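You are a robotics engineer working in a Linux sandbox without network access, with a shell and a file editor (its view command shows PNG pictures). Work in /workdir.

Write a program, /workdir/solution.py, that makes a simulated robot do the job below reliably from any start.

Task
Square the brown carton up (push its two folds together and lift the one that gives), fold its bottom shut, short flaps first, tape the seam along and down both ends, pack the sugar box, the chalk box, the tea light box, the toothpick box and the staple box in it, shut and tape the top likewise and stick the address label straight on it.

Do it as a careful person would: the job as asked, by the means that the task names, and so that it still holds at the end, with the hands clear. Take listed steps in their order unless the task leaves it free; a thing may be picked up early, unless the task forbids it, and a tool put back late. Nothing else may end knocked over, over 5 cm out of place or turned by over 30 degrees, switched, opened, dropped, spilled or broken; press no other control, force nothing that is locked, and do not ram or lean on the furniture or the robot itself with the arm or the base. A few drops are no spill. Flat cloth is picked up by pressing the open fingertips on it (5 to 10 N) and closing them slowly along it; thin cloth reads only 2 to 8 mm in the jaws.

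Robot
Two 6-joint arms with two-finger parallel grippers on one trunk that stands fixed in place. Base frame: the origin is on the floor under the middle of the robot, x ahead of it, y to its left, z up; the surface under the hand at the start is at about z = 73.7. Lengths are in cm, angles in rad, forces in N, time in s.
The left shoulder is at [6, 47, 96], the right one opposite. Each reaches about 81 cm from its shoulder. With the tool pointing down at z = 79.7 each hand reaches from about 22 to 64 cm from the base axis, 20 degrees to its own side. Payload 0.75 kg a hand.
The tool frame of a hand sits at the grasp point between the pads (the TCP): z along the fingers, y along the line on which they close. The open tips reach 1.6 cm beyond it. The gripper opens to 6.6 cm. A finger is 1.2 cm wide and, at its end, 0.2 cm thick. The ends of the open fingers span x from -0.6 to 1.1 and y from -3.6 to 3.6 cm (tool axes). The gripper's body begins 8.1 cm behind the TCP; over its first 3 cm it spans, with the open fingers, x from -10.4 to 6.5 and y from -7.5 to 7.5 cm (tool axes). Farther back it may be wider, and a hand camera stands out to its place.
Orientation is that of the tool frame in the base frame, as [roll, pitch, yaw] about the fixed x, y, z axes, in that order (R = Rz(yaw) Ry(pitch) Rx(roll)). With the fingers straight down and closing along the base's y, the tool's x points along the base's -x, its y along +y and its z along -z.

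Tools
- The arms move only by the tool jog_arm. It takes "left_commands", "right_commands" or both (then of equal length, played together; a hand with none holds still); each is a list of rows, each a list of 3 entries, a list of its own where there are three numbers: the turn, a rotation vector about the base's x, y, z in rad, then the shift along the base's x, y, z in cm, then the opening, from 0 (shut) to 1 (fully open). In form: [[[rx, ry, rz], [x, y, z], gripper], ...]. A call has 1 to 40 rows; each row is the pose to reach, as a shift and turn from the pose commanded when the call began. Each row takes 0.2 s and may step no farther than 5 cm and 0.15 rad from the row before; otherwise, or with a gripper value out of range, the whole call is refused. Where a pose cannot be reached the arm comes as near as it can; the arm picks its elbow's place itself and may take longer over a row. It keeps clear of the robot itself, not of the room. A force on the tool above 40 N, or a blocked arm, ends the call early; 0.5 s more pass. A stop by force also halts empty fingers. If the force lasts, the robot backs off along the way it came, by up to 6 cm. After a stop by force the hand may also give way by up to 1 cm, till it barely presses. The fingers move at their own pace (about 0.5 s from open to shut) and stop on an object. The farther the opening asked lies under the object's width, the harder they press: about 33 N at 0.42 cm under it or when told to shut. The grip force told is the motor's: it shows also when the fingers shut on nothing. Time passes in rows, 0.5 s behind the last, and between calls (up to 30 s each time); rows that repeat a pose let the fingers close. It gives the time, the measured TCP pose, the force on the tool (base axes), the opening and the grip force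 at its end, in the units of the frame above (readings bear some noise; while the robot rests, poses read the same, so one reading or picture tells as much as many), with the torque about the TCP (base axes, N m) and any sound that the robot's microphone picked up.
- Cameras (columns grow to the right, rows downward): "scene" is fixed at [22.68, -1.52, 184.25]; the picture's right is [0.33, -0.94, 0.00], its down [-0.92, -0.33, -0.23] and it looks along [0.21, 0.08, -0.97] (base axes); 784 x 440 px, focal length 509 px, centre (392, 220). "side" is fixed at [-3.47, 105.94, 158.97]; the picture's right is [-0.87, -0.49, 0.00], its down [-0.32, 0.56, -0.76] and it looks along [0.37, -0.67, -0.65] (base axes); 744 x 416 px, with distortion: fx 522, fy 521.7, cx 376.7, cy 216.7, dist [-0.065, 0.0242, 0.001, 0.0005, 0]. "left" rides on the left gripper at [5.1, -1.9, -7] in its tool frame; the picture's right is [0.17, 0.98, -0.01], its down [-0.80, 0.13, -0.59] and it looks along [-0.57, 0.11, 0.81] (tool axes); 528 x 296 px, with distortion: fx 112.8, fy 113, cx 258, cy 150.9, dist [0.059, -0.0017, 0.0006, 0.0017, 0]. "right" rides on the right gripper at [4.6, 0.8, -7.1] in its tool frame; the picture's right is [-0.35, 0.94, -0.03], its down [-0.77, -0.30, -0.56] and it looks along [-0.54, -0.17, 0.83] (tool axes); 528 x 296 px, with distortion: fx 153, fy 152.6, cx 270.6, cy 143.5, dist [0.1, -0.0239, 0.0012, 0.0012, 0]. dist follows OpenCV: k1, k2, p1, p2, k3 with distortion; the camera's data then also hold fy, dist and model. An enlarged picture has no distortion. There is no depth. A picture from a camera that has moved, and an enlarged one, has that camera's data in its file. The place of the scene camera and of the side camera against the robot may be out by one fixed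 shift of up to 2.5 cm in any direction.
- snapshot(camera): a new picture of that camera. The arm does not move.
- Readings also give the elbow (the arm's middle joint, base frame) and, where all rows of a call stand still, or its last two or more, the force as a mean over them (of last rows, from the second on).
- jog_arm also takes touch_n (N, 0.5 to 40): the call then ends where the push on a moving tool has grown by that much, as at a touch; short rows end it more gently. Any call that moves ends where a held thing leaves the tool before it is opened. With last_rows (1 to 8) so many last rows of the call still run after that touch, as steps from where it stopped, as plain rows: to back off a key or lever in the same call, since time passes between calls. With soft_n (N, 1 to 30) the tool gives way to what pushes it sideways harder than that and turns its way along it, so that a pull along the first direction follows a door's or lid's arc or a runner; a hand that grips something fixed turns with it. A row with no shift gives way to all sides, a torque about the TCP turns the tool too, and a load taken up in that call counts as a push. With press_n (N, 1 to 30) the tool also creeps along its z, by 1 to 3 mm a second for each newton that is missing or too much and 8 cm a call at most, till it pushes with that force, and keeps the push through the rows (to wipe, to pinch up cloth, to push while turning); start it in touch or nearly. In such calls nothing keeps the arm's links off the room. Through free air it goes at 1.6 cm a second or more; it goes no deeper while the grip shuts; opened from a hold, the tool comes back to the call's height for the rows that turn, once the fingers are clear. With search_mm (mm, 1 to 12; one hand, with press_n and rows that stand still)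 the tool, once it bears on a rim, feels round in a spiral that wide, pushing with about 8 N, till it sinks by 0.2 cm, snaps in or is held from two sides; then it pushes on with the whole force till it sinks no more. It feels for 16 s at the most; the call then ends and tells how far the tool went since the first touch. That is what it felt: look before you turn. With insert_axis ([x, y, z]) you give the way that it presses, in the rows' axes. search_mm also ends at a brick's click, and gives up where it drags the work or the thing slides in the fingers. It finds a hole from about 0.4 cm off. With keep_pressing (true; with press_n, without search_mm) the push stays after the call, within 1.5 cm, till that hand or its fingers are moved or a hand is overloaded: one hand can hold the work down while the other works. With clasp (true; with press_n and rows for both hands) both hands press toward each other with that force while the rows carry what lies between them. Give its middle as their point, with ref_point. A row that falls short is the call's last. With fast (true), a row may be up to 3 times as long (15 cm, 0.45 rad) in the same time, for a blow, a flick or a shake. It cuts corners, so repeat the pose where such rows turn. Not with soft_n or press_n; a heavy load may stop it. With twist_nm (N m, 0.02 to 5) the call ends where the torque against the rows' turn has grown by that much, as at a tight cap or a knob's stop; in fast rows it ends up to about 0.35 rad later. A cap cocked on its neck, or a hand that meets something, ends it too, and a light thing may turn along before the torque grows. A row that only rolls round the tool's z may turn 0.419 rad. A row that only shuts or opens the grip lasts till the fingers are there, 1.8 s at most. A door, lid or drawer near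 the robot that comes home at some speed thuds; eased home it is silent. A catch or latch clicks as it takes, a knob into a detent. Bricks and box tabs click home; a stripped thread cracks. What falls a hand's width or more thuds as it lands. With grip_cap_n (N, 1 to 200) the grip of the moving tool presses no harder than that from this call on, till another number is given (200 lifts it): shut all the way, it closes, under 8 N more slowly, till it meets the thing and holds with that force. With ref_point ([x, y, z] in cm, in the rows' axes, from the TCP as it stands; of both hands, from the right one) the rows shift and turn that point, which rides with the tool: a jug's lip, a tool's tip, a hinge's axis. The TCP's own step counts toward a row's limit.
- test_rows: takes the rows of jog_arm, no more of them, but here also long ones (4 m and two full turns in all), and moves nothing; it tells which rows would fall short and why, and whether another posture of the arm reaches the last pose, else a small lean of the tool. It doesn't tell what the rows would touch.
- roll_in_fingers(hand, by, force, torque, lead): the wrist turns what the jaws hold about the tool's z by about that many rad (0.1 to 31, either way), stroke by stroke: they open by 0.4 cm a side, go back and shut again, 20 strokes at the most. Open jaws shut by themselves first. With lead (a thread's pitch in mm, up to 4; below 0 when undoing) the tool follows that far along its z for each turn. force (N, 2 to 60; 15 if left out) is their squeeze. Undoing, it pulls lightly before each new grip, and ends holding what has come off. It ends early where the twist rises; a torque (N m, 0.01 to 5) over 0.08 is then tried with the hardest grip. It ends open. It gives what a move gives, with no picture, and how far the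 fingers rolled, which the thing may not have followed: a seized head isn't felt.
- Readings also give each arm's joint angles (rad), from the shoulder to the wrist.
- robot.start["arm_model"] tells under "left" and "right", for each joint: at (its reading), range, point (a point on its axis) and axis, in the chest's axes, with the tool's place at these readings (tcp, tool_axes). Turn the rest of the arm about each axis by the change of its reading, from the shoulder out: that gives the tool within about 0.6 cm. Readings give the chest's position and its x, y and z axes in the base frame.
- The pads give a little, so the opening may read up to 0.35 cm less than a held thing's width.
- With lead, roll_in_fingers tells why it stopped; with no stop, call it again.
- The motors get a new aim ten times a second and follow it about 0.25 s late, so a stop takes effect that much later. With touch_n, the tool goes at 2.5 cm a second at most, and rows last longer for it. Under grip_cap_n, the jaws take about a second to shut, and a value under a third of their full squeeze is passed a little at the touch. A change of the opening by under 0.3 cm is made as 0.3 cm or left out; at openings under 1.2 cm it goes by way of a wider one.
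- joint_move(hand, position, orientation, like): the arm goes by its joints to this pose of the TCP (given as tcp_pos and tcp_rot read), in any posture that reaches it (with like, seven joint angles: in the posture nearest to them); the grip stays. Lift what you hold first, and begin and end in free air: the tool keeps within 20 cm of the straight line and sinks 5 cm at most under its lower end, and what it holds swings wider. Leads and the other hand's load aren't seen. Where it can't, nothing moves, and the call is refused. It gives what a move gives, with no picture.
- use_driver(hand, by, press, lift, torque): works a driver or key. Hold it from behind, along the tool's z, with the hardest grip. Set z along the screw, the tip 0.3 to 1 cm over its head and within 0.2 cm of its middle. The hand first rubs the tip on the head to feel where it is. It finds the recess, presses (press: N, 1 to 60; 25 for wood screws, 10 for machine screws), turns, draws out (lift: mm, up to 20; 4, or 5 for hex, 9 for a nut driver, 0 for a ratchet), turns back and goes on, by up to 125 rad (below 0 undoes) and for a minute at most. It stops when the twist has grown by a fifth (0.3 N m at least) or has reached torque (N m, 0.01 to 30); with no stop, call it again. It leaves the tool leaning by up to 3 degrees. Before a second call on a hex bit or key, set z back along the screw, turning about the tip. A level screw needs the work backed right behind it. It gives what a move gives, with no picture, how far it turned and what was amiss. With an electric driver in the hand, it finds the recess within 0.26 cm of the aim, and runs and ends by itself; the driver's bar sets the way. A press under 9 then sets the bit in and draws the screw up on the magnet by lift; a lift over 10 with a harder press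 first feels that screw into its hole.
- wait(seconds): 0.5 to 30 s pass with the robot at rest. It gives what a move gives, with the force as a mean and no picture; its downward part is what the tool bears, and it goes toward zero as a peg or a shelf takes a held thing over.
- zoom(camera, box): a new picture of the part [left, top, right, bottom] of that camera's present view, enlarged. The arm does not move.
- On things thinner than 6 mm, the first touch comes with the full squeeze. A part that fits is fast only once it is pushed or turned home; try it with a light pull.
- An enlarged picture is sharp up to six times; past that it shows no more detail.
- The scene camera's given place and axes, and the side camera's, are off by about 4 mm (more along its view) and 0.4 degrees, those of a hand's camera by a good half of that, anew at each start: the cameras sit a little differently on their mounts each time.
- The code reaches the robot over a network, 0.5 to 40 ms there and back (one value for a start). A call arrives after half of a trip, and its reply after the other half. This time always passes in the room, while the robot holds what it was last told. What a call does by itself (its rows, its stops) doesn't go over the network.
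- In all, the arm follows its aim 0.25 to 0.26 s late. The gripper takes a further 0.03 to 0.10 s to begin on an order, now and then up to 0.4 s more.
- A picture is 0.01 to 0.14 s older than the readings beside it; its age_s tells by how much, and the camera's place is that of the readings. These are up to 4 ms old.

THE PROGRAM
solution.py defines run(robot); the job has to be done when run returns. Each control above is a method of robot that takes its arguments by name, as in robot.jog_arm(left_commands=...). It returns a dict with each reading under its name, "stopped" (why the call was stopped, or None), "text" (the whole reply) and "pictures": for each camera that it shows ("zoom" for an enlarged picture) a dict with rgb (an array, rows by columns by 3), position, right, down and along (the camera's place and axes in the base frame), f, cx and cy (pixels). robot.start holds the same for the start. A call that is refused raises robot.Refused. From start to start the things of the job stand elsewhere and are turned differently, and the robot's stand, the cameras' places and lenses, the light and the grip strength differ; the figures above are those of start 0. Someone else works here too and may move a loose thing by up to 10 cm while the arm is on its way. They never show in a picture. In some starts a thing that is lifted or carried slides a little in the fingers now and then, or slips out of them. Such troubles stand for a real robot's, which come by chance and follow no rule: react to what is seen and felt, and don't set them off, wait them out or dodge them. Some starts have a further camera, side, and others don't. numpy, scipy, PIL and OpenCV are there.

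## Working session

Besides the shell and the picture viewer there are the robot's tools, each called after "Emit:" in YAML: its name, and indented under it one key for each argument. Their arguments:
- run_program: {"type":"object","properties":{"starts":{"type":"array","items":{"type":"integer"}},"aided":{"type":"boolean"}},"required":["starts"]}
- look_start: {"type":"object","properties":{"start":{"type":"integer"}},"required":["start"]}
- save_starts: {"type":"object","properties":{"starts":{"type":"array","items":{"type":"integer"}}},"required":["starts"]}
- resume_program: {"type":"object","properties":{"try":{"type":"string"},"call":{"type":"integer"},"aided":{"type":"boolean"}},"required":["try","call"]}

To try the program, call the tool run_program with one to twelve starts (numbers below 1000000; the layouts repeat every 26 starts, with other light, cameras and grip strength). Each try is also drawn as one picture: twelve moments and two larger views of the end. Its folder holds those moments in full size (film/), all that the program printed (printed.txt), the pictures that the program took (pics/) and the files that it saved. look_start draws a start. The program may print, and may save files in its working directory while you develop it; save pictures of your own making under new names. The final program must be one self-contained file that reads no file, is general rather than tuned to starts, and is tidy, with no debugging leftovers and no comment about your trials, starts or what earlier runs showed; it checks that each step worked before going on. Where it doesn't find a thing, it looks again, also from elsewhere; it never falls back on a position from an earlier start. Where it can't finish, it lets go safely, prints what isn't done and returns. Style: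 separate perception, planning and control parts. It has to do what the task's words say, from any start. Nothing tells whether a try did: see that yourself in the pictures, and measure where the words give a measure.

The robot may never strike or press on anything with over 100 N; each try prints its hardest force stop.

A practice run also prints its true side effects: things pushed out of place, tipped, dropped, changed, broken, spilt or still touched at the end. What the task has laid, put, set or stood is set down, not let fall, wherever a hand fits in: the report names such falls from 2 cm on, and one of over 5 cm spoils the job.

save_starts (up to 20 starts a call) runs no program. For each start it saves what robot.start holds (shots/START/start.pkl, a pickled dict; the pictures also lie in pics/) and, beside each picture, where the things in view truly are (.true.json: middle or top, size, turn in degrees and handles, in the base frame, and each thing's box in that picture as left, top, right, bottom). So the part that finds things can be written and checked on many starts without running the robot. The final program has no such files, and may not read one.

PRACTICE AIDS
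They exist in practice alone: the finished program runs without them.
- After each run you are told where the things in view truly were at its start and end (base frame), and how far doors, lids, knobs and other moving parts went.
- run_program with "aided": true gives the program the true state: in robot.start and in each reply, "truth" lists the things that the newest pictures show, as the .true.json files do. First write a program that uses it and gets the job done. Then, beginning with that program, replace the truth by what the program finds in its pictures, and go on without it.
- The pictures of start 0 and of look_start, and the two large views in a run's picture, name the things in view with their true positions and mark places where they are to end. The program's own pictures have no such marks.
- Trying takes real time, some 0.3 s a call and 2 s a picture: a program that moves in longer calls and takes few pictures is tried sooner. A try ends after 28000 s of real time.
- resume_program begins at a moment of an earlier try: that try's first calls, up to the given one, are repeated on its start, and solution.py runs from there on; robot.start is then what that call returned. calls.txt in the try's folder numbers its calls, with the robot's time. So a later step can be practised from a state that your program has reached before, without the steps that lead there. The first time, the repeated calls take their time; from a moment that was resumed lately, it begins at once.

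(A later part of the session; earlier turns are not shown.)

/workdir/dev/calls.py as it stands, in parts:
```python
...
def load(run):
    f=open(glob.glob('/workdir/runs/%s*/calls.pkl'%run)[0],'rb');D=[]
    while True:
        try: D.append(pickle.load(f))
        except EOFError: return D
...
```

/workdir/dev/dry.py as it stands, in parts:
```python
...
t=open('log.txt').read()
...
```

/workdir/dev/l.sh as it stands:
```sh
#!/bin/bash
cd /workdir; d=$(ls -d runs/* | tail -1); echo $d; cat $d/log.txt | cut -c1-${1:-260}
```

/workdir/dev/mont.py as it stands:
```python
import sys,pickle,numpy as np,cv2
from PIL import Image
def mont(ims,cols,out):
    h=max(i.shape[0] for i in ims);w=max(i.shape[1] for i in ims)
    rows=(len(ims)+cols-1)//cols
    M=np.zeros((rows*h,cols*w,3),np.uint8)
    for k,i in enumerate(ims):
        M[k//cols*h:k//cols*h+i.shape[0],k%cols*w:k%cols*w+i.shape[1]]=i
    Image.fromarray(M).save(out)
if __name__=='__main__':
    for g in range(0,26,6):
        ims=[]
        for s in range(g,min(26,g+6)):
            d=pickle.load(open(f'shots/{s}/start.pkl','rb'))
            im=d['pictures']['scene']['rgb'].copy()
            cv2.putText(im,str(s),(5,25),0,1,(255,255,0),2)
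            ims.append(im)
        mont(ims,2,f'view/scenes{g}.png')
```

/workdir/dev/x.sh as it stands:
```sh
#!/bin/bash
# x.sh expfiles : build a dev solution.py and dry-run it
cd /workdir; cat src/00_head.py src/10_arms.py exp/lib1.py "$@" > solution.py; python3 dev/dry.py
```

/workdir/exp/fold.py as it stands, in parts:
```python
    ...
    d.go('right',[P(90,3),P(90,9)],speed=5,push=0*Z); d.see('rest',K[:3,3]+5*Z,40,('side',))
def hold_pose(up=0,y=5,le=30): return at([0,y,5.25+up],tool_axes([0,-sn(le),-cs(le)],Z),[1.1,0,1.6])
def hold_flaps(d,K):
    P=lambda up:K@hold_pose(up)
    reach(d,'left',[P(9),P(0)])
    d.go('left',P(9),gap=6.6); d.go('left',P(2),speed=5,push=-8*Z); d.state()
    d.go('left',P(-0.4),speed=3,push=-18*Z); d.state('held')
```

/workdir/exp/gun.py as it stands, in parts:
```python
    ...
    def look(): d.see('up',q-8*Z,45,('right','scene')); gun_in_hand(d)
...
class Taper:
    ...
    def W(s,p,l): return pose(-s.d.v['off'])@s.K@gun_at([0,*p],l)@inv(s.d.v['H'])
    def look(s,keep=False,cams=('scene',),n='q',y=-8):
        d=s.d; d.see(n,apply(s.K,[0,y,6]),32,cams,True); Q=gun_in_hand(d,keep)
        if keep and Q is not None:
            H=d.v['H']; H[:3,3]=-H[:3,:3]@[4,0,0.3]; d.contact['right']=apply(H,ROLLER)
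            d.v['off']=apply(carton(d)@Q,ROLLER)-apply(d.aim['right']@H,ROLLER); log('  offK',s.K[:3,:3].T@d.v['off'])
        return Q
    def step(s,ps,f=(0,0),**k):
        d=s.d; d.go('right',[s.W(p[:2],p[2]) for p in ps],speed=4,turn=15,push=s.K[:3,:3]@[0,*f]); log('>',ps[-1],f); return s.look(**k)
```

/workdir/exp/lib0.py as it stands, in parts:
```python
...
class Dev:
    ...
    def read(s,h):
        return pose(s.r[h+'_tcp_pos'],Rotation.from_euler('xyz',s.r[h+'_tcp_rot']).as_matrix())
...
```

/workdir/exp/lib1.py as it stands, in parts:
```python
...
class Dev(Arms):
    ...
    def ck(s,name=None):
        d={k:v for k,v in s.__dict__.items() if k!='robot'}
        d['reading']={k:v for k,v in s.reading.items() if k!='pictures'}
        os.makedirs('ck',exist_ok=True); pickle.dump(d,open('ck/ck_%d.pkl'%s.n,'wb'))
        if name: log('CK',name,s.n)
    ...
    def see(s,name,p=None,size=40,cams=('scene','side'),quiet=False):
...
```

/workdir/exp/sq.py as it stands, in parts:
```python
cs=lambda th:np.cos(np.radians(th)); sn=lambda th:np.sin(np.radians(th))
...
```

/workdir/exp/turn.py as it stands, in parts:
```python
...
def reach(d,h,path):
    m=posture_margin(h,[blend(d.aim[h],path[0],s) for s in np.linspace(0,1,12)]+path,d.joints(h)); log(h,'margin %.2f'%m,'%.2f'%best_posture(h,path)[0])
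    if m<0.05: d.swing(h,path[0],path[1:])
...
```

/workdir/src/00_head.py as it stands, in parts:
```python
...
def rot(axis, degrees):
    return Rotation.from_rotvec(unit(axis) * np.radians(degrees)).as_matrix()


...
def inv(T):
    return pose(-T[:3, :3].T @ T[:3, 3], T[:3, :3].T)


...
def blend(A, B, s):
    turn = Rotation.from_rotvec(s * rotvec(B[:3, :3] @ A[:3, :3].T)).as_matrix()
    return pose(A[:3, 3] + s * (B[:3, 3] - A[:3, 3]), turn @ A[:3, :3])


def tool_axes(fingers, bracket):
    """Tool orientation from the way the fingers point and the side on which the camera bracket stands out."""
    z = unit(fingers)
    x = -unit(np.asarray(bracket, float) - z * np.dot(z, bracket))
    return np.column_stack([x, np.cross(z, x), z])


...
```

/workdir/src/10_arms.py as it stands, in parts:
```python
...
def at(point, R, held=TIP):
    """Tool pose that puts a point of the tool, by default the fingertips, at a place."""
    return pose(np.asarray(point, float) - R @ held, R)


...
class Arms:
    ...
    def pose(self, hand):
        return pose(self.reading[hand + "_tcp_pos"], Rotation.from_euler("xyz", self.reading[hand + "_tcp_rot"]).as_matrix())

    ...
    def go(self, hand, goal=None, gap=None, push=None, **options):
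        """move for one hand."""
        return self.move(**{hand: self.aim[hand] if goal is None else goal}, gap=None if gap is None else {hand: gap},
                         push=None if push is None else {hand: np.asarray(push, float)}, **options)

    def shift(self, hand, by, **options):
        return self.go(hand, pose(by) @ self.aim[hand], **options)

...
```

Emit:
resume_program:
  try: "047_start8"
  call: 94
  aided: true

```text
start 8: the program ran to its end; ended at 191 s after 29 calls; force stops 0; side effects: branch carton back bottom is still touched; branch carton front bottom is still touched; tape gun is still touched; picture: runs/049_start8/film.png
truly, at the start (base frame, cm): brown carton middle [35.6, 12.9, 73.4], turned -95.0 degrees; sugar box middle [36.2, 35.0, 75.0], turned 71.0 degrees; brown carton inside top [31.1, 13.2, 81.0], turned -95.0 degrees; chalk box middle [64.1, 14.6, 74.3], turned -6.0 degrees; tea light box middle [54.4, 24.1, 74.9], turned -22.0 degrees; toothpick box middle [67.4, 27.3, 74.9], turned 80.0 degrees; staple box middle [48.9, 48.4, 74.5], turned 83.0 degrees; address label middle [35.0, -40.8, 80.7], turned -79.0 degrees; brown carton back bottom flap middle [25.5, -1.4, 74.3], turned to 0.0 degrees (shut 90.0, open 0.0); brown carton back wall middle [34.4, -2.1, 74.3], turned to 178.0 degrees (shut 90.0, open 0.0); brown carton front bottom flap middle [26.7, 13.6, 73.4], turned to 0.0 degrees (shut 90.0, open 0.0); brown carton back top flap middle [43.3, -2.8, 74.3], turned to 0.0 degrees (shut 90.0, open 0.0); brown carton left bottom flap middle [27.3, 16.5, 74.0], turned to 0.0 degrees (shut 90.0, open 0.0); brown carton left wall middle [35.8, 15.9, 74.0], turned to 2.0 degrees (shut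 90.0, open 0.0); brown carton front top flap middle [44.4, 12.2, 73.4], turned to 0.0 degrees (shut 90.0, open 0.0); brown carton left top flap middle [44.3, 15.2, 74.0], turned to 0.0 degrees (shut 90.0, open 0.0)
truly, at the end (base frame, cm): brown carton middle [31.9, -4.7, 85.8], turned -44.0 degrees; sugar box middle [36.2, 35.0, 75.0], turned 71.0 degrees; brown carton inside top [37.2, 0.9, 90.3], turned -44.0 degrees; chalk box middle [64.1, 14.6, 74.3], turned -6.0 degrees; tea light box middle [54.4, 24.1, 74.9], turned -22.0 degrees; toothpick box middle [67.4, 27.3, 74.9], turned 80.0 degrees; staple box middle [48.9, 48.4, 74.5], turned 83.0 degrees; address label middle [35.0, -40.8, 80.7], turned -79.0 degrees; brown carton left bottom flap middle [32.3, 5.4, 90.5], turned to 90.0 degrees (shut 90.0, open 0.0); brown carton front bottom flap middle [34.5, -1.9, 90.9], turned to 89.7 degrees (shut 90.0, open 0.0); brown carton back bottom flap middle [40.1, 3.4, 90.9], turned to 90.3 degrees (shut 90.0, open 0.0); red tape gun middle [42.6, -3.6, 111.6], turned -57.0 degrees; brown carton left wall middle [29.6, 8.2, 85.8], turned to 88.4 degrees (shut 90.0, open 0.0); brown carton back wall middle [42.8, 6.2, 85.8], turned to 91.6 degrees (shut 90.0, open 0.0); brown carton right bottom flap middle [42.4, -3.9, 90.5], turned to 90.0 degrees (shut 90.0, open 0.0); brown carton left top flap middle [29.6, 8.2, 77.3], turned to -0.0 degrees (shut 90.0, open 0.0)
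truly, parts that move: brown carton back bottom flap turns from 90 (shut) to 0 (open) degrees: 0 at the start, 0 to 90.3 on the way, 90.3 at the end; brown carton back wall turns from 90 (shut) to 0 (open) degrees: 178 at the start, 91.5 to 178 on the way, 91.6 at the end; brown carton front bottom flap turns from 90 (shut) to 0 (open) degrees: 0 at the start, 0 to 89.7 on the way, 89.7 at the end; brown carton back top flap turns from 90 (shut) to 0 (open) degrees: 0 at the start, 0 to 0 on the way, 0 at the end; brown carton left bottom flap turns from 90 (shut) to 0 (open) degrees: 0 at the start, 0 to 90 on the way, 90 at the end; brown carton left wall turns from 90 (shut) to 0 (open) degrees: 2 at the start, 2 to 88.5 on the way, 88.4 at the end; brown carton front top flap turns from 90 (shut) to 0 (open) degrees: 0 at the start, 0 to 0 on the way, 0 at the end; brown carton left top flap turns from 90 (shut) to 0 (open) degrees: 0 at the start, 0 to 0 on the way, -0 at the end
```

```bash
cd /workdir && dev/l.sh 200 | grep -v '^#'; python3 dev/v.py c=4 s=0.7 g=0.7 'v*_t_*'
```

```text
runs/049_start8
  gun [ 4.  -1.6  0.4] rel 100 twist 0 rollerK [ -0.3 -14.4  -0.1] lean 0 side 1 yaw 1
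  offK [-0.37 -1.58 -0.75]
> (-14, 0.5, -25) (0, 0)
  gun [ 4.6 -1.4  0.2] rel 99 twist 0 rollerK [  0.6 -14.    1. ] lean -24 side -1 yaw 1
  offK [-0.26 -1.6  -0.3 ]
> (-11.9, 0.5, -25) (3, 0)
  gun [ 4.6 -1.4  0.2] rel 99 twist 1 rollerK [ -0.4 -12.1  -0.3] lean -23 side 1 yaw -1
> (-11.9, 3.5, -5) (2, 0)
  gun [ 4.  -1.5  0.4] rel 100 twist 1 rollerK [ -0.3 -12.1   3. ] lean -4 side 2 yaw -0
> (-11.9, 5.2, 10) (2, 0)
  gun [ 3.6 -1.5  0.5] rel 101 twist 1 rollerK [ -0.1 -11.9   5.4] lean 11 side 2 yaw 0
> (-11.4, 6.0, 15) (1.5, -0.5)
  gun [ 3.5 -1.4  0.5] rel 102 twist 0 rollerK [ -0.3 -11.1   6. ] lean 15 side 3 yaw -1
> (-10.5, 6.4, 20) (1, -1.5)
  gun [ 3.3 -1.4  0.5] rel 102 twist 0 rollerK [ -0.3 -10.1   6.4] lean 20 side 3 yaw -1
     ['heard: rip']
> (-9, 6.4, 20) (0, -3)
  gun [ 3.3 -1.3  0.5] rel 102 twist 0 rollerK [-0.5 -9.   6.4] lean 20 side 3 yaw 0
> (-6, 6.4, 14) (0, -3)
  gun [ 3.4 -1.4  0.6] rel 102 twist 0 rollerK [-0.5 -5.8  6.4] lean 14 side 3 yaw -1
> (-6, 7, 14) (0, 0)
  gun [ 3.4 -1.4  0.6] rel 101 twist 0 rollerK [-0.5 -5.4  6.8] lean 13 side 3 yaw 0
> (-6, 7.6, 14) (0, 0)
  gun [ 3.4 -1.3  0.6] rel 102 twist 0 rollerK [-0.5 -5.4  7.4] lean 13 side 3 yaw 0
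> (-6, 8.2, 14) (0, 0)
  gun [ 3.4 -1.3  0.6] rel 101 twist -0 rollerK [-0.3 -5.2  8. ] lean 13 side 3 yaw 1
> (-6, 9, 14) (0, 0)
  gun [ 3.5 -1.4  0.6] rel 101 twist -0 rollerK [-0.2 -5.2  8.7] lean 13 side 3 yaw -0
> (-6, 11, 14) (0, 0)
  gun [ 3.4 -1.3  0.6] rel 101 twist -0 rollerK [-0.3 -5.1 10.8] lean 13 side 3 yaw -1
/workdir/runs/049_start8 4
```

View /workdir/view/a.png

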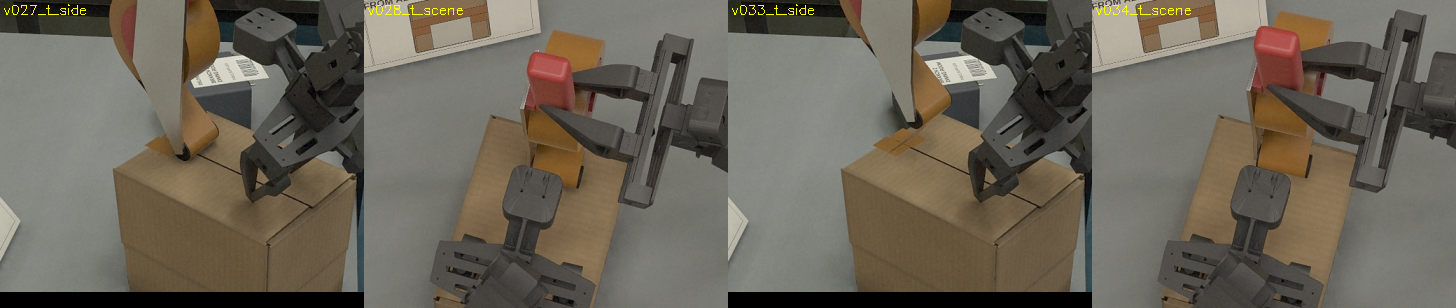

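```bash
cd /workdir && python3 - <<'E'
from PIL import Image
import glob,numpy as np
ims=[Image.open(glob.glob(p)[0]).crop(b).resize((600,480),Image.BICUBIC) for p,b in (('runs/049*/v027*.png',(180,130,330,250)),('runs/049*/v033*.png',(180,130,330,250)),('runs/048*/v028*.png',(180,130,330,250)))]
Image.fromarray((255*(np.hstack(ims)/255)**.7).astype('uint8')).save('view/a.png')
E
```

```text
(no output)
```

View /workdir/view/a.png

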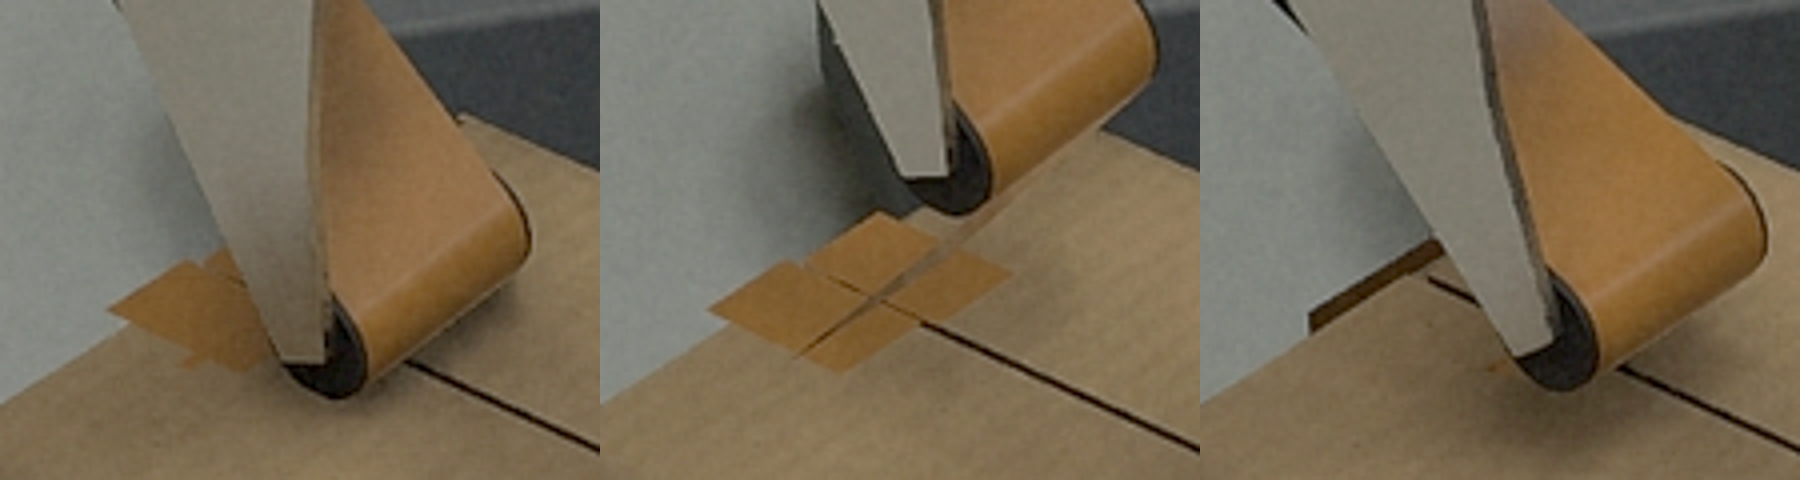

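```bash
cd /workdir && sed -i 's/def hold_pose(up=0,y=5,le=30)/def hold_pose(up=0,y=9,le=40)/' exp/fold.py && cat > exp/e26.py <<'E'
def main(robot):
    d=Dev(robot,('047',94)); t=Taper(d); V=dict(cams=('side','scene'),n='t')
    d.shift('left',6*Z,push=0*Z); hold_flaps(d,t.K)
    t.look(True)
    t.step([(-14,1.5,-42)],keep=True); d.ck('wall')
    t.step([(-11.9,2.5,-42)],(3,0))
    t.step([(-11.9,3.5,-25),(-11.9,4.5,-5)],(2,0))
    t.step([(-11.9,5.2,10)],(2,0))
    t.step([(-11.4,6.0,35)],(1.5,-0.5))
    t.step([(-10.5,6.4,45)],(1,-1.5))
    t.step([(-9,6.4,45)],(0,-3))
    t.step([(-4,6.4,45)],(0,-3),**V); d.ck('top')
    for z in (7,7.6,8.2,9): t.step([(-4,z,45)])
    t.step([(-3,11,45)],**V)
E
dev/x.sh exp/sq.py exp/turn.py exp/fold.py exp/gun.py exp/e26.py
```

```text
DRY call 112 arms 2.1 bracket finger 1 / 2
DRY call 114 arms 0.1 bracket finger 6 / 7
DRY call 117 arms 0.2 bracket finger 0 / 1
DRY call 119 arms 0.2 bracket finger 0 / 1
DRY call 121 arms 0.2 bracket finger 0 / 1
DRY call 123 arms 0.1 bracket finger 0 / 1
DRY call 125 arms 0.1 bracket finger 0 / 3
DRY ok
```

```bash
cd /workdir && python3 - <<'E'
import re
s=open('exp/fold.py').read()
s=re.sub(r"def hold_pose.*\n","def hold_pose(up=0,y=7.5,le=45,az=-22): return at([0,y,5.25+up],rot(Z,az)@tool_axes([0,-sn(le),-cs(le)],-Z),[-0.6,0,1.6])\n",s)
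open('exp/fold.py','w').write(s)
E
sed -i 's/d.shift(.left.,6\*Z/d.shift("left",14*Z+6*t.K[:3,1]/' exp/e26.py
dev/x.sh exp/sq.py exp/turn.py exp/fold.py exp/gun.py exp/e26.py; grep margin /tmp/dry/log.txt
```

```text
DRY call 114 arms 3.0 cam plate 6 / 7
DRY call 117 arms 3.4 cam plate 0 / 1
DRY ok
left margin 0.11 0.11
```

Emit:
resume_program:
  try: "047_start8"
  call: 94
  aided: true

```text
start 8: the program ran to its end; ended at 208 s after 33 calls; force stops 0; side effects: branch carton back bottom is still touched; branch carton front bottom is still touched; tape gun is still touched; picture: runs/050_start8/film.png
truly, at the start (base frame, cm): brown carton middle [35.6, 12.9, 73.4], turned -95.0 degrees; sugar box middle [36.2, 35.0, 75.0], turned 71.0 degrees; brown carton inside top [31.1, 13.2, 81.0], turned -95.0 degrees; chalk box middle [64.1, 14.6, 74.3], turned -6.0 degrees; tea light box middle [54.4, 24.1, 74.9], turned -22.0 degrees; toothpick box middle [67.4, 27.3, 74.9], turned 80.0 degrees; staple box middle [48.9, 48.4, 74.5], turned 83.0 degrees; address label middle [35.0, -40.8, 80.7], turned -79.0 degrees; brown carton back bottom flap middle [25.5, -1.4, 74.3], turned to 0.0 degrees (shut 90.0, open 0.0); brown carton back wall middle [34.4, -2.1, 74.3], turned to 178.0 degrees (shut 90.0, open 0.0); brown carton front bottom flap middle [26.7, 13.6, 73.4], turned to 0.0 degrees (shut 90.0, open 0.0); brown carton back top flap middle [43.3, -2.8, 74.3], turned to 0.0 degrees (shut 90.0, open 0.0); brown carton left bottom flap middle [27.3, 16.5, 74.0], turned to 0.0 degrees (shut 90.0, open 0.0); brown carton left wall middle [35.8, 15.9, 74.0], turned to 2.0 degrees (shut 90.0, open 0.0); brown carton front top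 flap middle [44.4, 12.2, 73.4], turned to 0.0 degrees (shut 90.0, open 0.0); brown carton left top flap middle [44.3, 15.2, 74.0], turned to 0.0 degrees (shut 90.0, open 0.0)
truly, at the end (base frame, cm): brown carton middle [30.7, -3.1, 85.8], turned -44.0 degrees; sugar box middle [36.2, 35.0, 75.0], turned 71.0 degrees; brown carton inside top [36.0, 2.4, 90.3], turned -44.0 degrees; chalk box middle [64.1, 14.6, 74.3], turned -6.0 degrees; tea light box middle [54.4, 24.1, 74.9], turned -22.0 degrees; toothpick box middle [67.4, 27.3, 74.9], turned 80.0 degrees; staple box middle [48.9, 48.4, 74.5], turned 83.0 degrees; address label middle [35.0, -40.8, 80.7], turned -79.0 degrees; brown carton left bottom flap middle [31.2, 7.0, 90.5], turned to 90.0 degrees (shut 90.0, open 0.0); brown carton left wall middle [28.5, 9.7, 85.8], turned to 88.3 degrees (shut 90.0, open 0.0); brown carton front bottom flap middle [33.4, -0.3, 90.9], turned to 90.3 degrees (shut 90.0, open 0.0); brown carton back bottom flap middle [39.0, 4.9, 90.9], turned to 90.3 degrees (shut 90.0, open 0.0); red tape gun middle [34.8, 3.9, 109.9], turned -50.0 degrees; brown carton back wall middle [41.7, 7.7, 85.8], turned to 91.7 degrees (shut 90.0, open 0.0); brown carton right bottom flap middle [41.2, -2.4, 90.5], turned to 90.0 degrees (shut 90.0, open 0.0); brown carton left top flap middle [28.5, 9.7, 77.3], turned to -0.0 degrees (shut 90.0, open 0.0)
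truly, parts that move: brown carton back bottom flap turns from 90 (shut) to 0 (open) degrees: 0 at the start, 0 to 90.3 on the way, 90.3 at the end; brown carton back wall turns from 90 (shut) to 0 (open) degrees: 178 at the start, 91.5 to 178 on the way, 91.7 at the end; brown carton front bottom flap turns from 90 (shut) to 0 (open) degrees: 0 at the start, 0 to 90.3 on the way, 90.3 at the end; brown carton back top flap turns from 90 (shut) to 0 (open) degrees: 0 at the start, 0 to 0 on the way, 0 at the end; brown carton left bottom flap turns from 90 (shut) to 0 (open) degrees: 0 at the start, 0 to 90 on the way, 90 at the end; brown carton left wall turns from 90 (shut) to 0 (open) degrees: 2 at the start, 2 to 88.5 on the way, 88.3 at the end; brown carton front top flap turns from 90 (shut) to 0 (open) degrees: 0 at the start, 0 to 0 on the way, 0 at the end; brown carton left top flap turns from 90 (shut) to 0 (open) degrees: 0 at the start, 0 to 0 on the way, -0 at the end
```

```bash
cd /workdir && dev/l.sh 200 | grep -v '^#'; python3 dev/v.py c=4 s=0.7 g=0.7 'v*_t_*'
```

```text
runs/050_start8
left margin 0.11 0.11
  ==  bb=61.8 bw=91.8 fb=62.0 lb=88.7 lw=88.2 rb=88.7 ([30.6, -3.2, 85.8], -44.0, 90) 
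  == held bb=89.8 bw=91.8 fb=90.3 lb=90.0 lw=88.2 rb=90.0 ([30.7, -3.1, 85.8], -44.0, 90) 
  gun [ 4.  -1.6  0.2] rel 101 twist 0 rollerK [ -0.9 -16.3  -0. ] lean 0 side 1 yaw -2
  offK [-0.39 -1.63 -0.65]
> (-14, 1.5, -42) (0, 0)
  gun [ 5.  -1.2  0.1] rel 99 twist 0 rollerK [  0.6 -16.2   1.8] lean -41 side 0 yaw 3
  offK [-0.26 -1.78 -0.37]
CK wall 101
> (-11.9, 2.5, -42) (3, 0)
  gun [ 5.  -1.1  0.1] rel 99 twist 0 rollerK [ -0.3 -12.2   2.2] lean -42 side 1 yaw -1
> (-11.9, 4.5, -5) (2, 0)
  gun [ 4.1 -1.5  0.4] rel 100 twist -0 rollerK [ -1.  -12.3   4.2] lean -6 side 3 yaw -1
> (-11.9, 5.2, 10) (2, 0)
  gun [ 3.6 -1.5  0.4] rel 101 twist -0 rollerK [ -1.  -12.2   5. ] lean 9 side 3 yaw -3
> (-11.4, 6.0, 35) (1.5, -0.5)
  gun [ 3.  -1.2  0.6] rel 102 twist 0 rollerK [ -1.2 -12.    5.6] lean 33 side 4 yaw 0
> (-10.5, 6.4, 45) (1, -1.5)
  gun [ 2.7 -0.9  0.7] rel 103 twist 0 rollerK [ -1.2 -11.7   5.8] lean 44 side 4 yaw 2
> (-9, 6.4, 45) (0, -3)
  gun [ 2.7 -0.9  0.8] rel 103 twist 0 rollerK [ -1.1 -11.4   6.1] lean 45 side 4 yaw 3
> (-4, 6.4, 45) (0, -3)
  gun [ 2.6 -0.8  0.8] rel 103 twist 0 rollerK [-1.  -6.   6.4] lean 46 side 3 yaw 3
CK top 116
> (-4, 7, 45) (0, 0)
  gun [ 2.7 -0.8  0.9] rel 103 twist 0 rollerK [-0.9 -5.6  6.5] lean 45 side 4 yaw 2
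> (-4, 7.6, 45) (0, 0)
  gun [ 2.7 -0.8  0.9] rel 103 twist 0 rollerK [-1.  -5.1  7. ] lean 43 side 4 yaw 2
> (-4, 8.2, 45) (0, 0)
  gun [ 2.7 -0.8  0.9] rel 103 twist 0 rollerK [-1.1 -5.2  7.5] lean 43 side 4 yaw 2
> (-4, 9, 45) (0, 0)
  gun [ 2.7 -0.8  0.8] rel 102 twist -0 rollerK [-1.  -5.   8.4] lean 43 side 4 yaw 1
> (-3, 11, 45) (0, 0)
  gun [ 2.7 -0.8  0.8] rel 103 twist 0 rollerK [-1.  -4.  10.3] lean 43 side 4 yaw 2
/workdir/runs/050_start8 4
```

View /workdir/view/a.png

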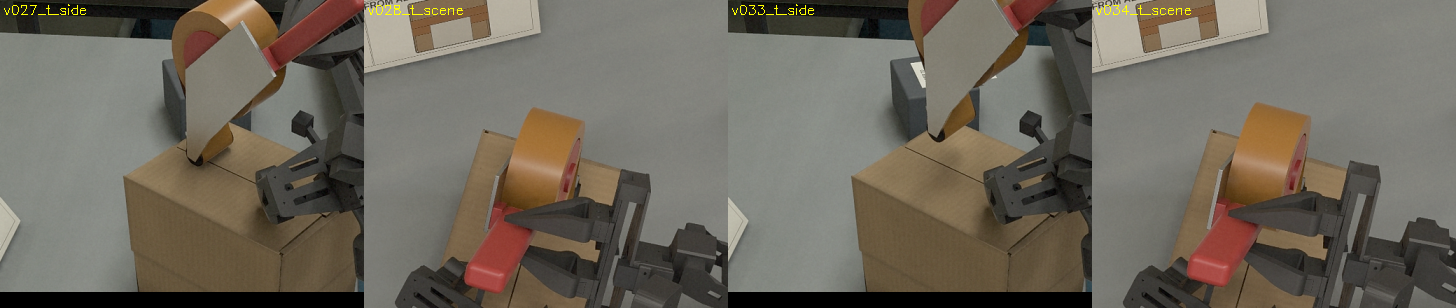

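```bash
cd /workdir && cat > exp/e26.py <<'E'
def main(robot):
    d=Dev(robot,('050',101)); t=Taper(d); V=dict(cams=('side','scene'),n='t')
    t.step([(-13.5,2,-48)],keep=True); d.ck('wall')
    t.step([(-11.9,2,-48)],(5,0))
    t.step([(-11.9,3.2,-30),(-11.9,4.3,-5)],(3,0))
    t.step([(-11.9,5.0,10)],(2.5,0))
    t.step([(-11.6,5.8,35)],(2,-0.5))
    t.step([(-10.5,6.4,45)],(1.5,-2))
    t.step([(-9,6.4,45)],(0,-4))
    t.step([(-5,6.4,45)],(0,-4),**V); d.ck('top')
    for z in (7.2,8,9): t.step([(-5,z,45)])
    t.step([(-4,11,45)],**V)
E
dev/x.sh exp/sq.py exp/turn.py exp/fold.py exp/gun.py exp/e26.py
```

```text
DRY call 116 arms 2.2 cam plate 4 / 5
DRY call 119 arms 2.4 cam plate 0 / 2
DRY call 121 arms 3.1 cam plate 0 / 1
DRY call 123 arms 3.4 cam plate 0 / 2
DRY ok
```

Emit:
resume_program:
  try: "050_start8"
  call: 101
  aided: true

```text
start 8: the program ran to its end; ended at 208 s after 26 calls; force stops 0; side effects: branch carton back bottom is still touched; branch carton front bottom is still touched; tape gun is still touched; picture: runs/051_start8/film.png
truly, at the start (base frame, cm): brown carton middle [35.6, 12.9, 73.4], turned -95.0 degrees; sugar box middle [36.2, 35.0, 75.0], turned 71.0 degrees; brown carton inside top [31.1, 13.2, 81.0], turned -95.0 degrees; chalk box middle [64.1, 14.6, 74.3], turned -6.0 degrees; tea light box middle [54.4, 24.1, 74.9], turned -22.0 degrees; toothpick box middle [67.4, 27.3, 74.9], turned 80.0 degrees; staple box middle [48.9, 48.4, 74.5], turned 83.0 degrees; address label middle [35.0, -40.8, 80.7], turned -79.0 degrees; brown carton back bottom flap middle [25.5, -1.4, 74.3], turned to 0.0 degrees (shut 90.0, open 0.0); brown carton back wall middle [34.4, -2.1, 74.3], turned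 to 178.0 degrees (shut 90.0, open 0.0); brown carton front bottom flap middle [26.7, 13.6, 73.4], turned to 0.0 degrees (shut 90.0, open 0.0); brown carton back top flap middle [43.3, -2.8, 74.3], turned to 0.0 degrees (shut 90.0, open 0.0); brown carton left bottom flap middle [27.3, 16.5, 74.0], turned to 0.0 degrees (shut 90.0, open 0.0); brown carton left wall middle [35.8, 15.9, 74.0], turned to 2.0 degrees (shut 90.0, open 0.0); brown carton front top flap middle [44.4, 12.2, 73.4], turned to 0.0 degrees (shut 90.0, open 0.0); brown carton left top flap middle [44.3, 15.2, 74.0], turned to 0.0 degrees (shut 90.0, open 0.0)
truly, at the end (base frame, cm): brown carton middle [30.7, -3.1, 85.8], turned -44.0 degrees; sugar box middle [36.2, 35.0, 75.0], turned 71.0 degrees; brown carton inside top [36.0, 2.4, 90.3], turned -44.0 degrees; chalk box middle [64.1, 14.6, 74.3], turned -6.0 degrees; tea light box middle [54.4, 24.1, 74.9], turned -22.0 degrees; toothpick box middle [67.4, 27.3, 74.9], turned 80.0 degrees; staple box middle [48.9, 48.4, 74.5], turned 83.0 degrees; address label middle [35.0, -40.8, 80.7], turned -79.0 degrees; brown carton left bottom flap middle [31.2, 7.0, 90.5], turned to 90.0 degrees (shut 90.0, open 0.0); brown carton left wall middle [28.5, 9.7, 85.8], turned to 88.4 degrees (shut 90.0, open 0.0); brown carton front bottom flap middle [33.4, -0.3, 90.9], turned to 90.3 degrees (shut 90.0, open 0.0); brown carton back bottom flap middle [39.0, 5.0, 90.9], turned to 90.3 degrees (shut 90.0, open 0.0); red tape gun middle [34.6, 4.7, 110.1], turned -49.0 degrees; brown carton back wall middle [41.6, 7.7, 85.8], turned to 91.6 degrees (shut 90.0, open 0.0); brown carton right bottom flap middle [41.2, -2.4, 90.5], turned to 90.0 degrees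 (shut 90.0, open 0.0); brown carton left top flap middle [28.5, 9.7, 77.3], turned to -0.0 degrees (shut 90.0, open 0.0)
truly, parts that move: brown carton back bottom flap turns from 90 (shut) to 0 (open) degrees: 0 at the start, 0 to 90.3 on the way, 90.3 at the end; brown carton back wall turns from 90 (shut) to 0 (open) degrees: 178 at the start, 91.5 to 178 on the way, 91.6 at the end; brown carton front bottom flap turns from 90 (shut) to 0 (open) degrees: 0 at the start, 0 to 90.3 on the way, 90.3 at the end; brown carton back top flap turns from 90 (shut) to 0 (open) degrees: 0 at the start, 0 to 0 on the way, 0 at the end; brown carton left bottom flap turns from 90 (shut) to 0 (open) degrees: 0 at the start, 0 to 90 on the way, 90 at the end; brown carton left wall turns from 90 (shut) to 0 (open) degrees: 2 at the start, 2 to 88.5 on the way, 88.4 at the end; brown carton front top flap turns from 90 (shut) to 0 (open) degrees: 0 at the start, 0 to 0 on the way, 0 at the end; brown carton left top flap turns from 90 (shut) to 0 (open) degrees: 0 at the start, 0 to 0 on the way, -0 at the end
```

```bash
cd /workdir && dev/l.sh 200 | grep -v '^#' | tr -d '\n' | sed 's/>/\n>/g'; python3 dev/v.py c=4 s=0.7 g=0.7 'v*_t_*'
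```

```text
runs/051_start8
> (-13.5, 2, -48) (0, 0)  gun [ 5.1 -1.   0.1] rel 98 twist 1 rollerK [ -0.  -13.5   1.5] lean -46 side 0 yaw -0  offK [-0.35 -1.64 -0.71]CK wall 103
> (-11.9, 2, -48) (5, 0)  gun [ 4.9 -1.1  0.2] rel 98 twist 5 rollerK [  0.3 -12.1   0.5] lean -42 side 2 yaw 1
> (-11.9, 4.3, -5) (3, 0)  gun [ 3.8 -1.5  0.4] rel 100 twist 5 rollerK [ -0.3 -12.2   4.1] lean -1 side 2 yaw 0
> (-11.9, 5.0, 10) (2.5, 0)  gun [ 3.4 -1.5  0.5] rel 101 twist 3 rollerK [ -0.2 -12.1   5.1] lean 12 side 2 yaw 2
> (-11.6, 5.8, 35) (2, -0.5)  gun [ 2.7 -1.1  0.7] rel 101 twist 1 rollerK [ -0.2 -11.4   6. ] lean 35 side 2 yaw 2
> (-10.5, 6.4, 45) (1.5, -2)  gun [ 2.5 -0.9  0.8] rel 102 twist 1 rollerK [-0.5 -9.7  6.5] lean 44 side 2 yaw 2
> (-9, 6.4, 45) (0, -4)  gun [ 2.4 -0.9  0.8] rel 102 twist 1 rollerK [-0.3 -9.   6.4] lean 45 side 2 yaw 3
> (-5, 6.4, 45) (0, -4)  gun [ 2.4 -0.8  0.9] rel 102 twist 1 rollerK [-0.2 -5.2  6.4] lean 45 side 2 yaw 3CK top 118
> (-5, 7.2, 45) (0, 0)  gun [ 2.4 -0.8  0.8] rel 102 twist -0 rollerK [-0.3 -4.5  6.6] lean 43 side 3 yaw 2
> (-5, 8, 45) (0, 0)  gun [ 2.4 -0.8  0.9] rel 102 twist 0 rollerK [-0.4 -4.4  7.7] lean 43 side 3 yaw 2
> (-5, 9, 45) (0, 0)  gun [ 2.5 -0.8  0.9] rel 102 twist 0 rollerK [-0.4 -4.2  8.4] lean 43 side 3 yaw 2
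> (-4, 11, 45) (0, 0)  gun [ 2.5 -0.7  0.8] rel 102 twist -0 rollerK [-0.3 -3.2 10.4] lean 43 side 3 yaw 2/workdir/runs/051_start8 4
```

View /workdir/view/a.png

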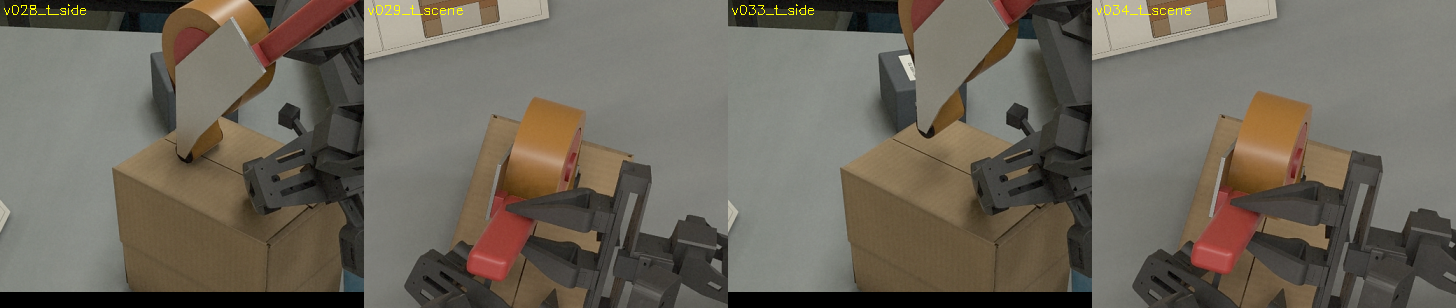

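```bash
cd /workdir && cat >> exp/gun.py <<'E'
def peek(d,t):
    K=t.K; d.go('right',[t.W((-12,14),0),t.W((-34,10),-15)])
    d.shift('left',9*Z,push=0*Z); d.see('t',K[:3,3]+5*Z,32,('side',))
    T=K@at([1,-21,8],rot(Z,-25)@tool_axes([0,-sn(55),-cs(55)],-Z)); T0=K@pose([0,8,16],(inv(K)@T)[:3,:3])
    reach(d,'left',[T0,T]); d.go('left',[T0,pose(5*Z)@blend(T0,T,0.8),T]); d.see('t',None,0,('left',))
E
cat > exp/e26.py <<'E'
def main(robot):
    d=Dev(robot,('049',123)); t=Taper(d); peek(d,t)
E
dev/x.sh exp/sq.py exp/turn.py exp/fold.py exp/gun.py exp/e26.py
```

```text
DRY ok
```

Emit:
resume_program:
  try: "049_start8"
  call: 123
  aided: true

```text
start 8: the program ran to its end; ended at 201 s after 6 calls; force stops 0; side effects: tape gun is still touched; picture: runs/052_start8/film.png
truly, at the start (base frame, cm): brown carton middle [35.6, 12.9, 73.4], turned -95.0 degrees; sugar box middle [36.2, 35.0, 75.0], turned 71.0 degrees; brown carton inside top [31.1, 13.2, 81.0], turned -95.0 degrees; chalk box middle [64.1, 14.6, 74.3], turned -6.0 degrees; tea light box middle [54.4, 24.1, 74.9], turned -22.0 degrees; toothpick box middle [67.4, 27.3, 74.9], turned 80.0 degrees; staple box middle [48.9, 48.4, 74.5], turned 83.0 degrees; address label middle [35.0, -40.8, 80.7], turned -79.0 degrees; brown carton back bottom flap middle [25.5, -1.4, 74.3], turned to 0.0 degrees (shut 90.0, open 0.0); brown carton back wall middle [34.4, -2.1, 74.3], turned to 178.0 degrees (shut 90.0, open 0.0); brown carton front bottom flap middle [26.7, 13.6, 73.4], turned to 0.0 degrees (shut 90.0, open 0.0); brown carton back top flap middle [43.3, -2.8, 74.3], turned to 0.0 degrees (shut 90.0, open 0.0); brown carton left bottom flap middle [27.3, 16.5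, 74.0], turned to 0.0 degrees (shut 90.0, open 0.0); brown carton left wall middle [35.8, 15.9, 74.0], turned to 2.0 degrees (shut 90.0, open 0.0); brown carton front top flap middle [44.4, 12.2, 73.4], turned to 0.0 degrees (shut 90.0, open 0.0); brown carton left top flap middle [44.3, 15.2, 74.0], turned to 0.0 degrees (shut 90.0, open 0.0)
truly, at the end (base frame, cm): brown carton middle [31.6, -4.3, 85.8], turned -44.0 degrees; sugar box middle [36.2, 35.0, 75.0], turned 71.0 degrees; brown carton inside top [36.9, 1.2, 90.3], turned -44.0 degrees; chalk box middle [64.1, 14.6, 74.3], turned -6.0 degrees; tea light box middle [54.4, 24.1, 74.9], turned -22.0 degrees; toothpick box middle [67.4, 27.3, 74.9], turned 80.0 degrees; staple box middle [48.9, 48.4, 74.5], turned 83.0 degrees; address label middle [35.0, -40.8, 80.7], turned -79.0 degrees; red tape gun middle [68.1, -28.9, 108.8], turned 136.0 degrees; brown carton right wall middle [44.8, -6.3, 85.8], turned to 88.4 degrees (shut 90.0, open 0.0); brown carton right bottom flap middle [42.1, -3.6, 90.6], turned to 89.3 degrees (shut 90.0, open 0.0); brown carton back bottom flap middle [39.9, 3.8, 91.7], turned to 78.6 degrees (shut 90.0, open 0.0); brown carton right top flap middle [44.8, -6.3, 77.3], turned to 0.0 degrees (shut 90.0, open 0.0); brown carton front bottom flap middle [34.2, -1.6, 91.7], turned to 78.1 degrees (shut 90.0, open 0.0); brown carton back wall middle [42.5, 6.5, 85.8], turned to 91.6 degrees (shut 90.0, open 0.0); brown carton left bottom flap middle [32.0, 5.8, 90.6], turned to 89.2 degrees (shut 90.0, open 0.0)
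truly, parts that move: brown carton back bottom flap turns from 90 (shut) to 0 (open) degrees: 0 at the start, 0 to 90.3 on the way, 78.6 at the end; brown carton back wall turns from 90 (shut) to 0 (open) degrees: 178 at the start, 91.5 to 178 on the way, 91.6 at the end; brown carton front bottom flap turns from 90 (shut) to 0 (open) degrees: 0 at the start, 0 to 89.7 on the way, 78.1 at the end; brown carton back top flap turns from 90 (shut) to 0 (open) degrees: 0 at the start, 0 to 1.3 on the way, 1.3 at the end; brown carton left bottom flap turns from 90 (shut) to 0 (open) degrees: 0 at the start, 0 to 90 on the way, 89.2 at the end; brown carton left wall turns from 90 (shut) to 0 (open) degrees: 2 at the start, 2 to 88.5 on the way, 88.4 at the end; brown carton front top flap turns from 90 (shut) to 0 (open) degrees: 0 at the start, 0 to 0 on the way, 0 at the end; brown carton left top flap turns from 90 (shut) to 0 (open) degrees: 0 at the start, 0 to 0 on the way, -0 at the end
```

```bash
cd /workdir && dev/l.sh 200 | grep -v '^#'; python3 dev/v.py c=4 s=1.2 g=0.6 'v*_t_*'; python3 - <<'E'
import pickle,glob
p=pickle.load(open(sorted(glob.glob('/workdir/runs/052*/v*.pkl'))[-1],'rb')); print(list(p[2]))
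E
```

```text
runs/052_start8
     ['heard: snap']
  == t bb=78.6 bw=91.6 fb=78.1 lb=89.2 lw=88.4 rb=89.3 ([31.6, -4.3, 85.8], -44.0, 90) 
left margin 0.04 0.04
  == t bb=78.6 bw=91.6 fb=78.1 lb=89.2 rb=89.3 rw=88.4 ([31.6, -4.3, 85.8], -44.0, 90) 
/workdir/runs/052_start8 2
['brown carton', 'sugar box', 'brown carton inside', 'chalk box', 'tea light box', 'toothpick box', 'staple box', 'address label', 'red tape gun', 'brown carton right wall', 'brown carton right bottom flap', 'brown carton back bottom flap', 'brown carton right top flap', 'brown carton front bottom flap', 'brown carton back wall', 'brown carton left bottom flap']
```

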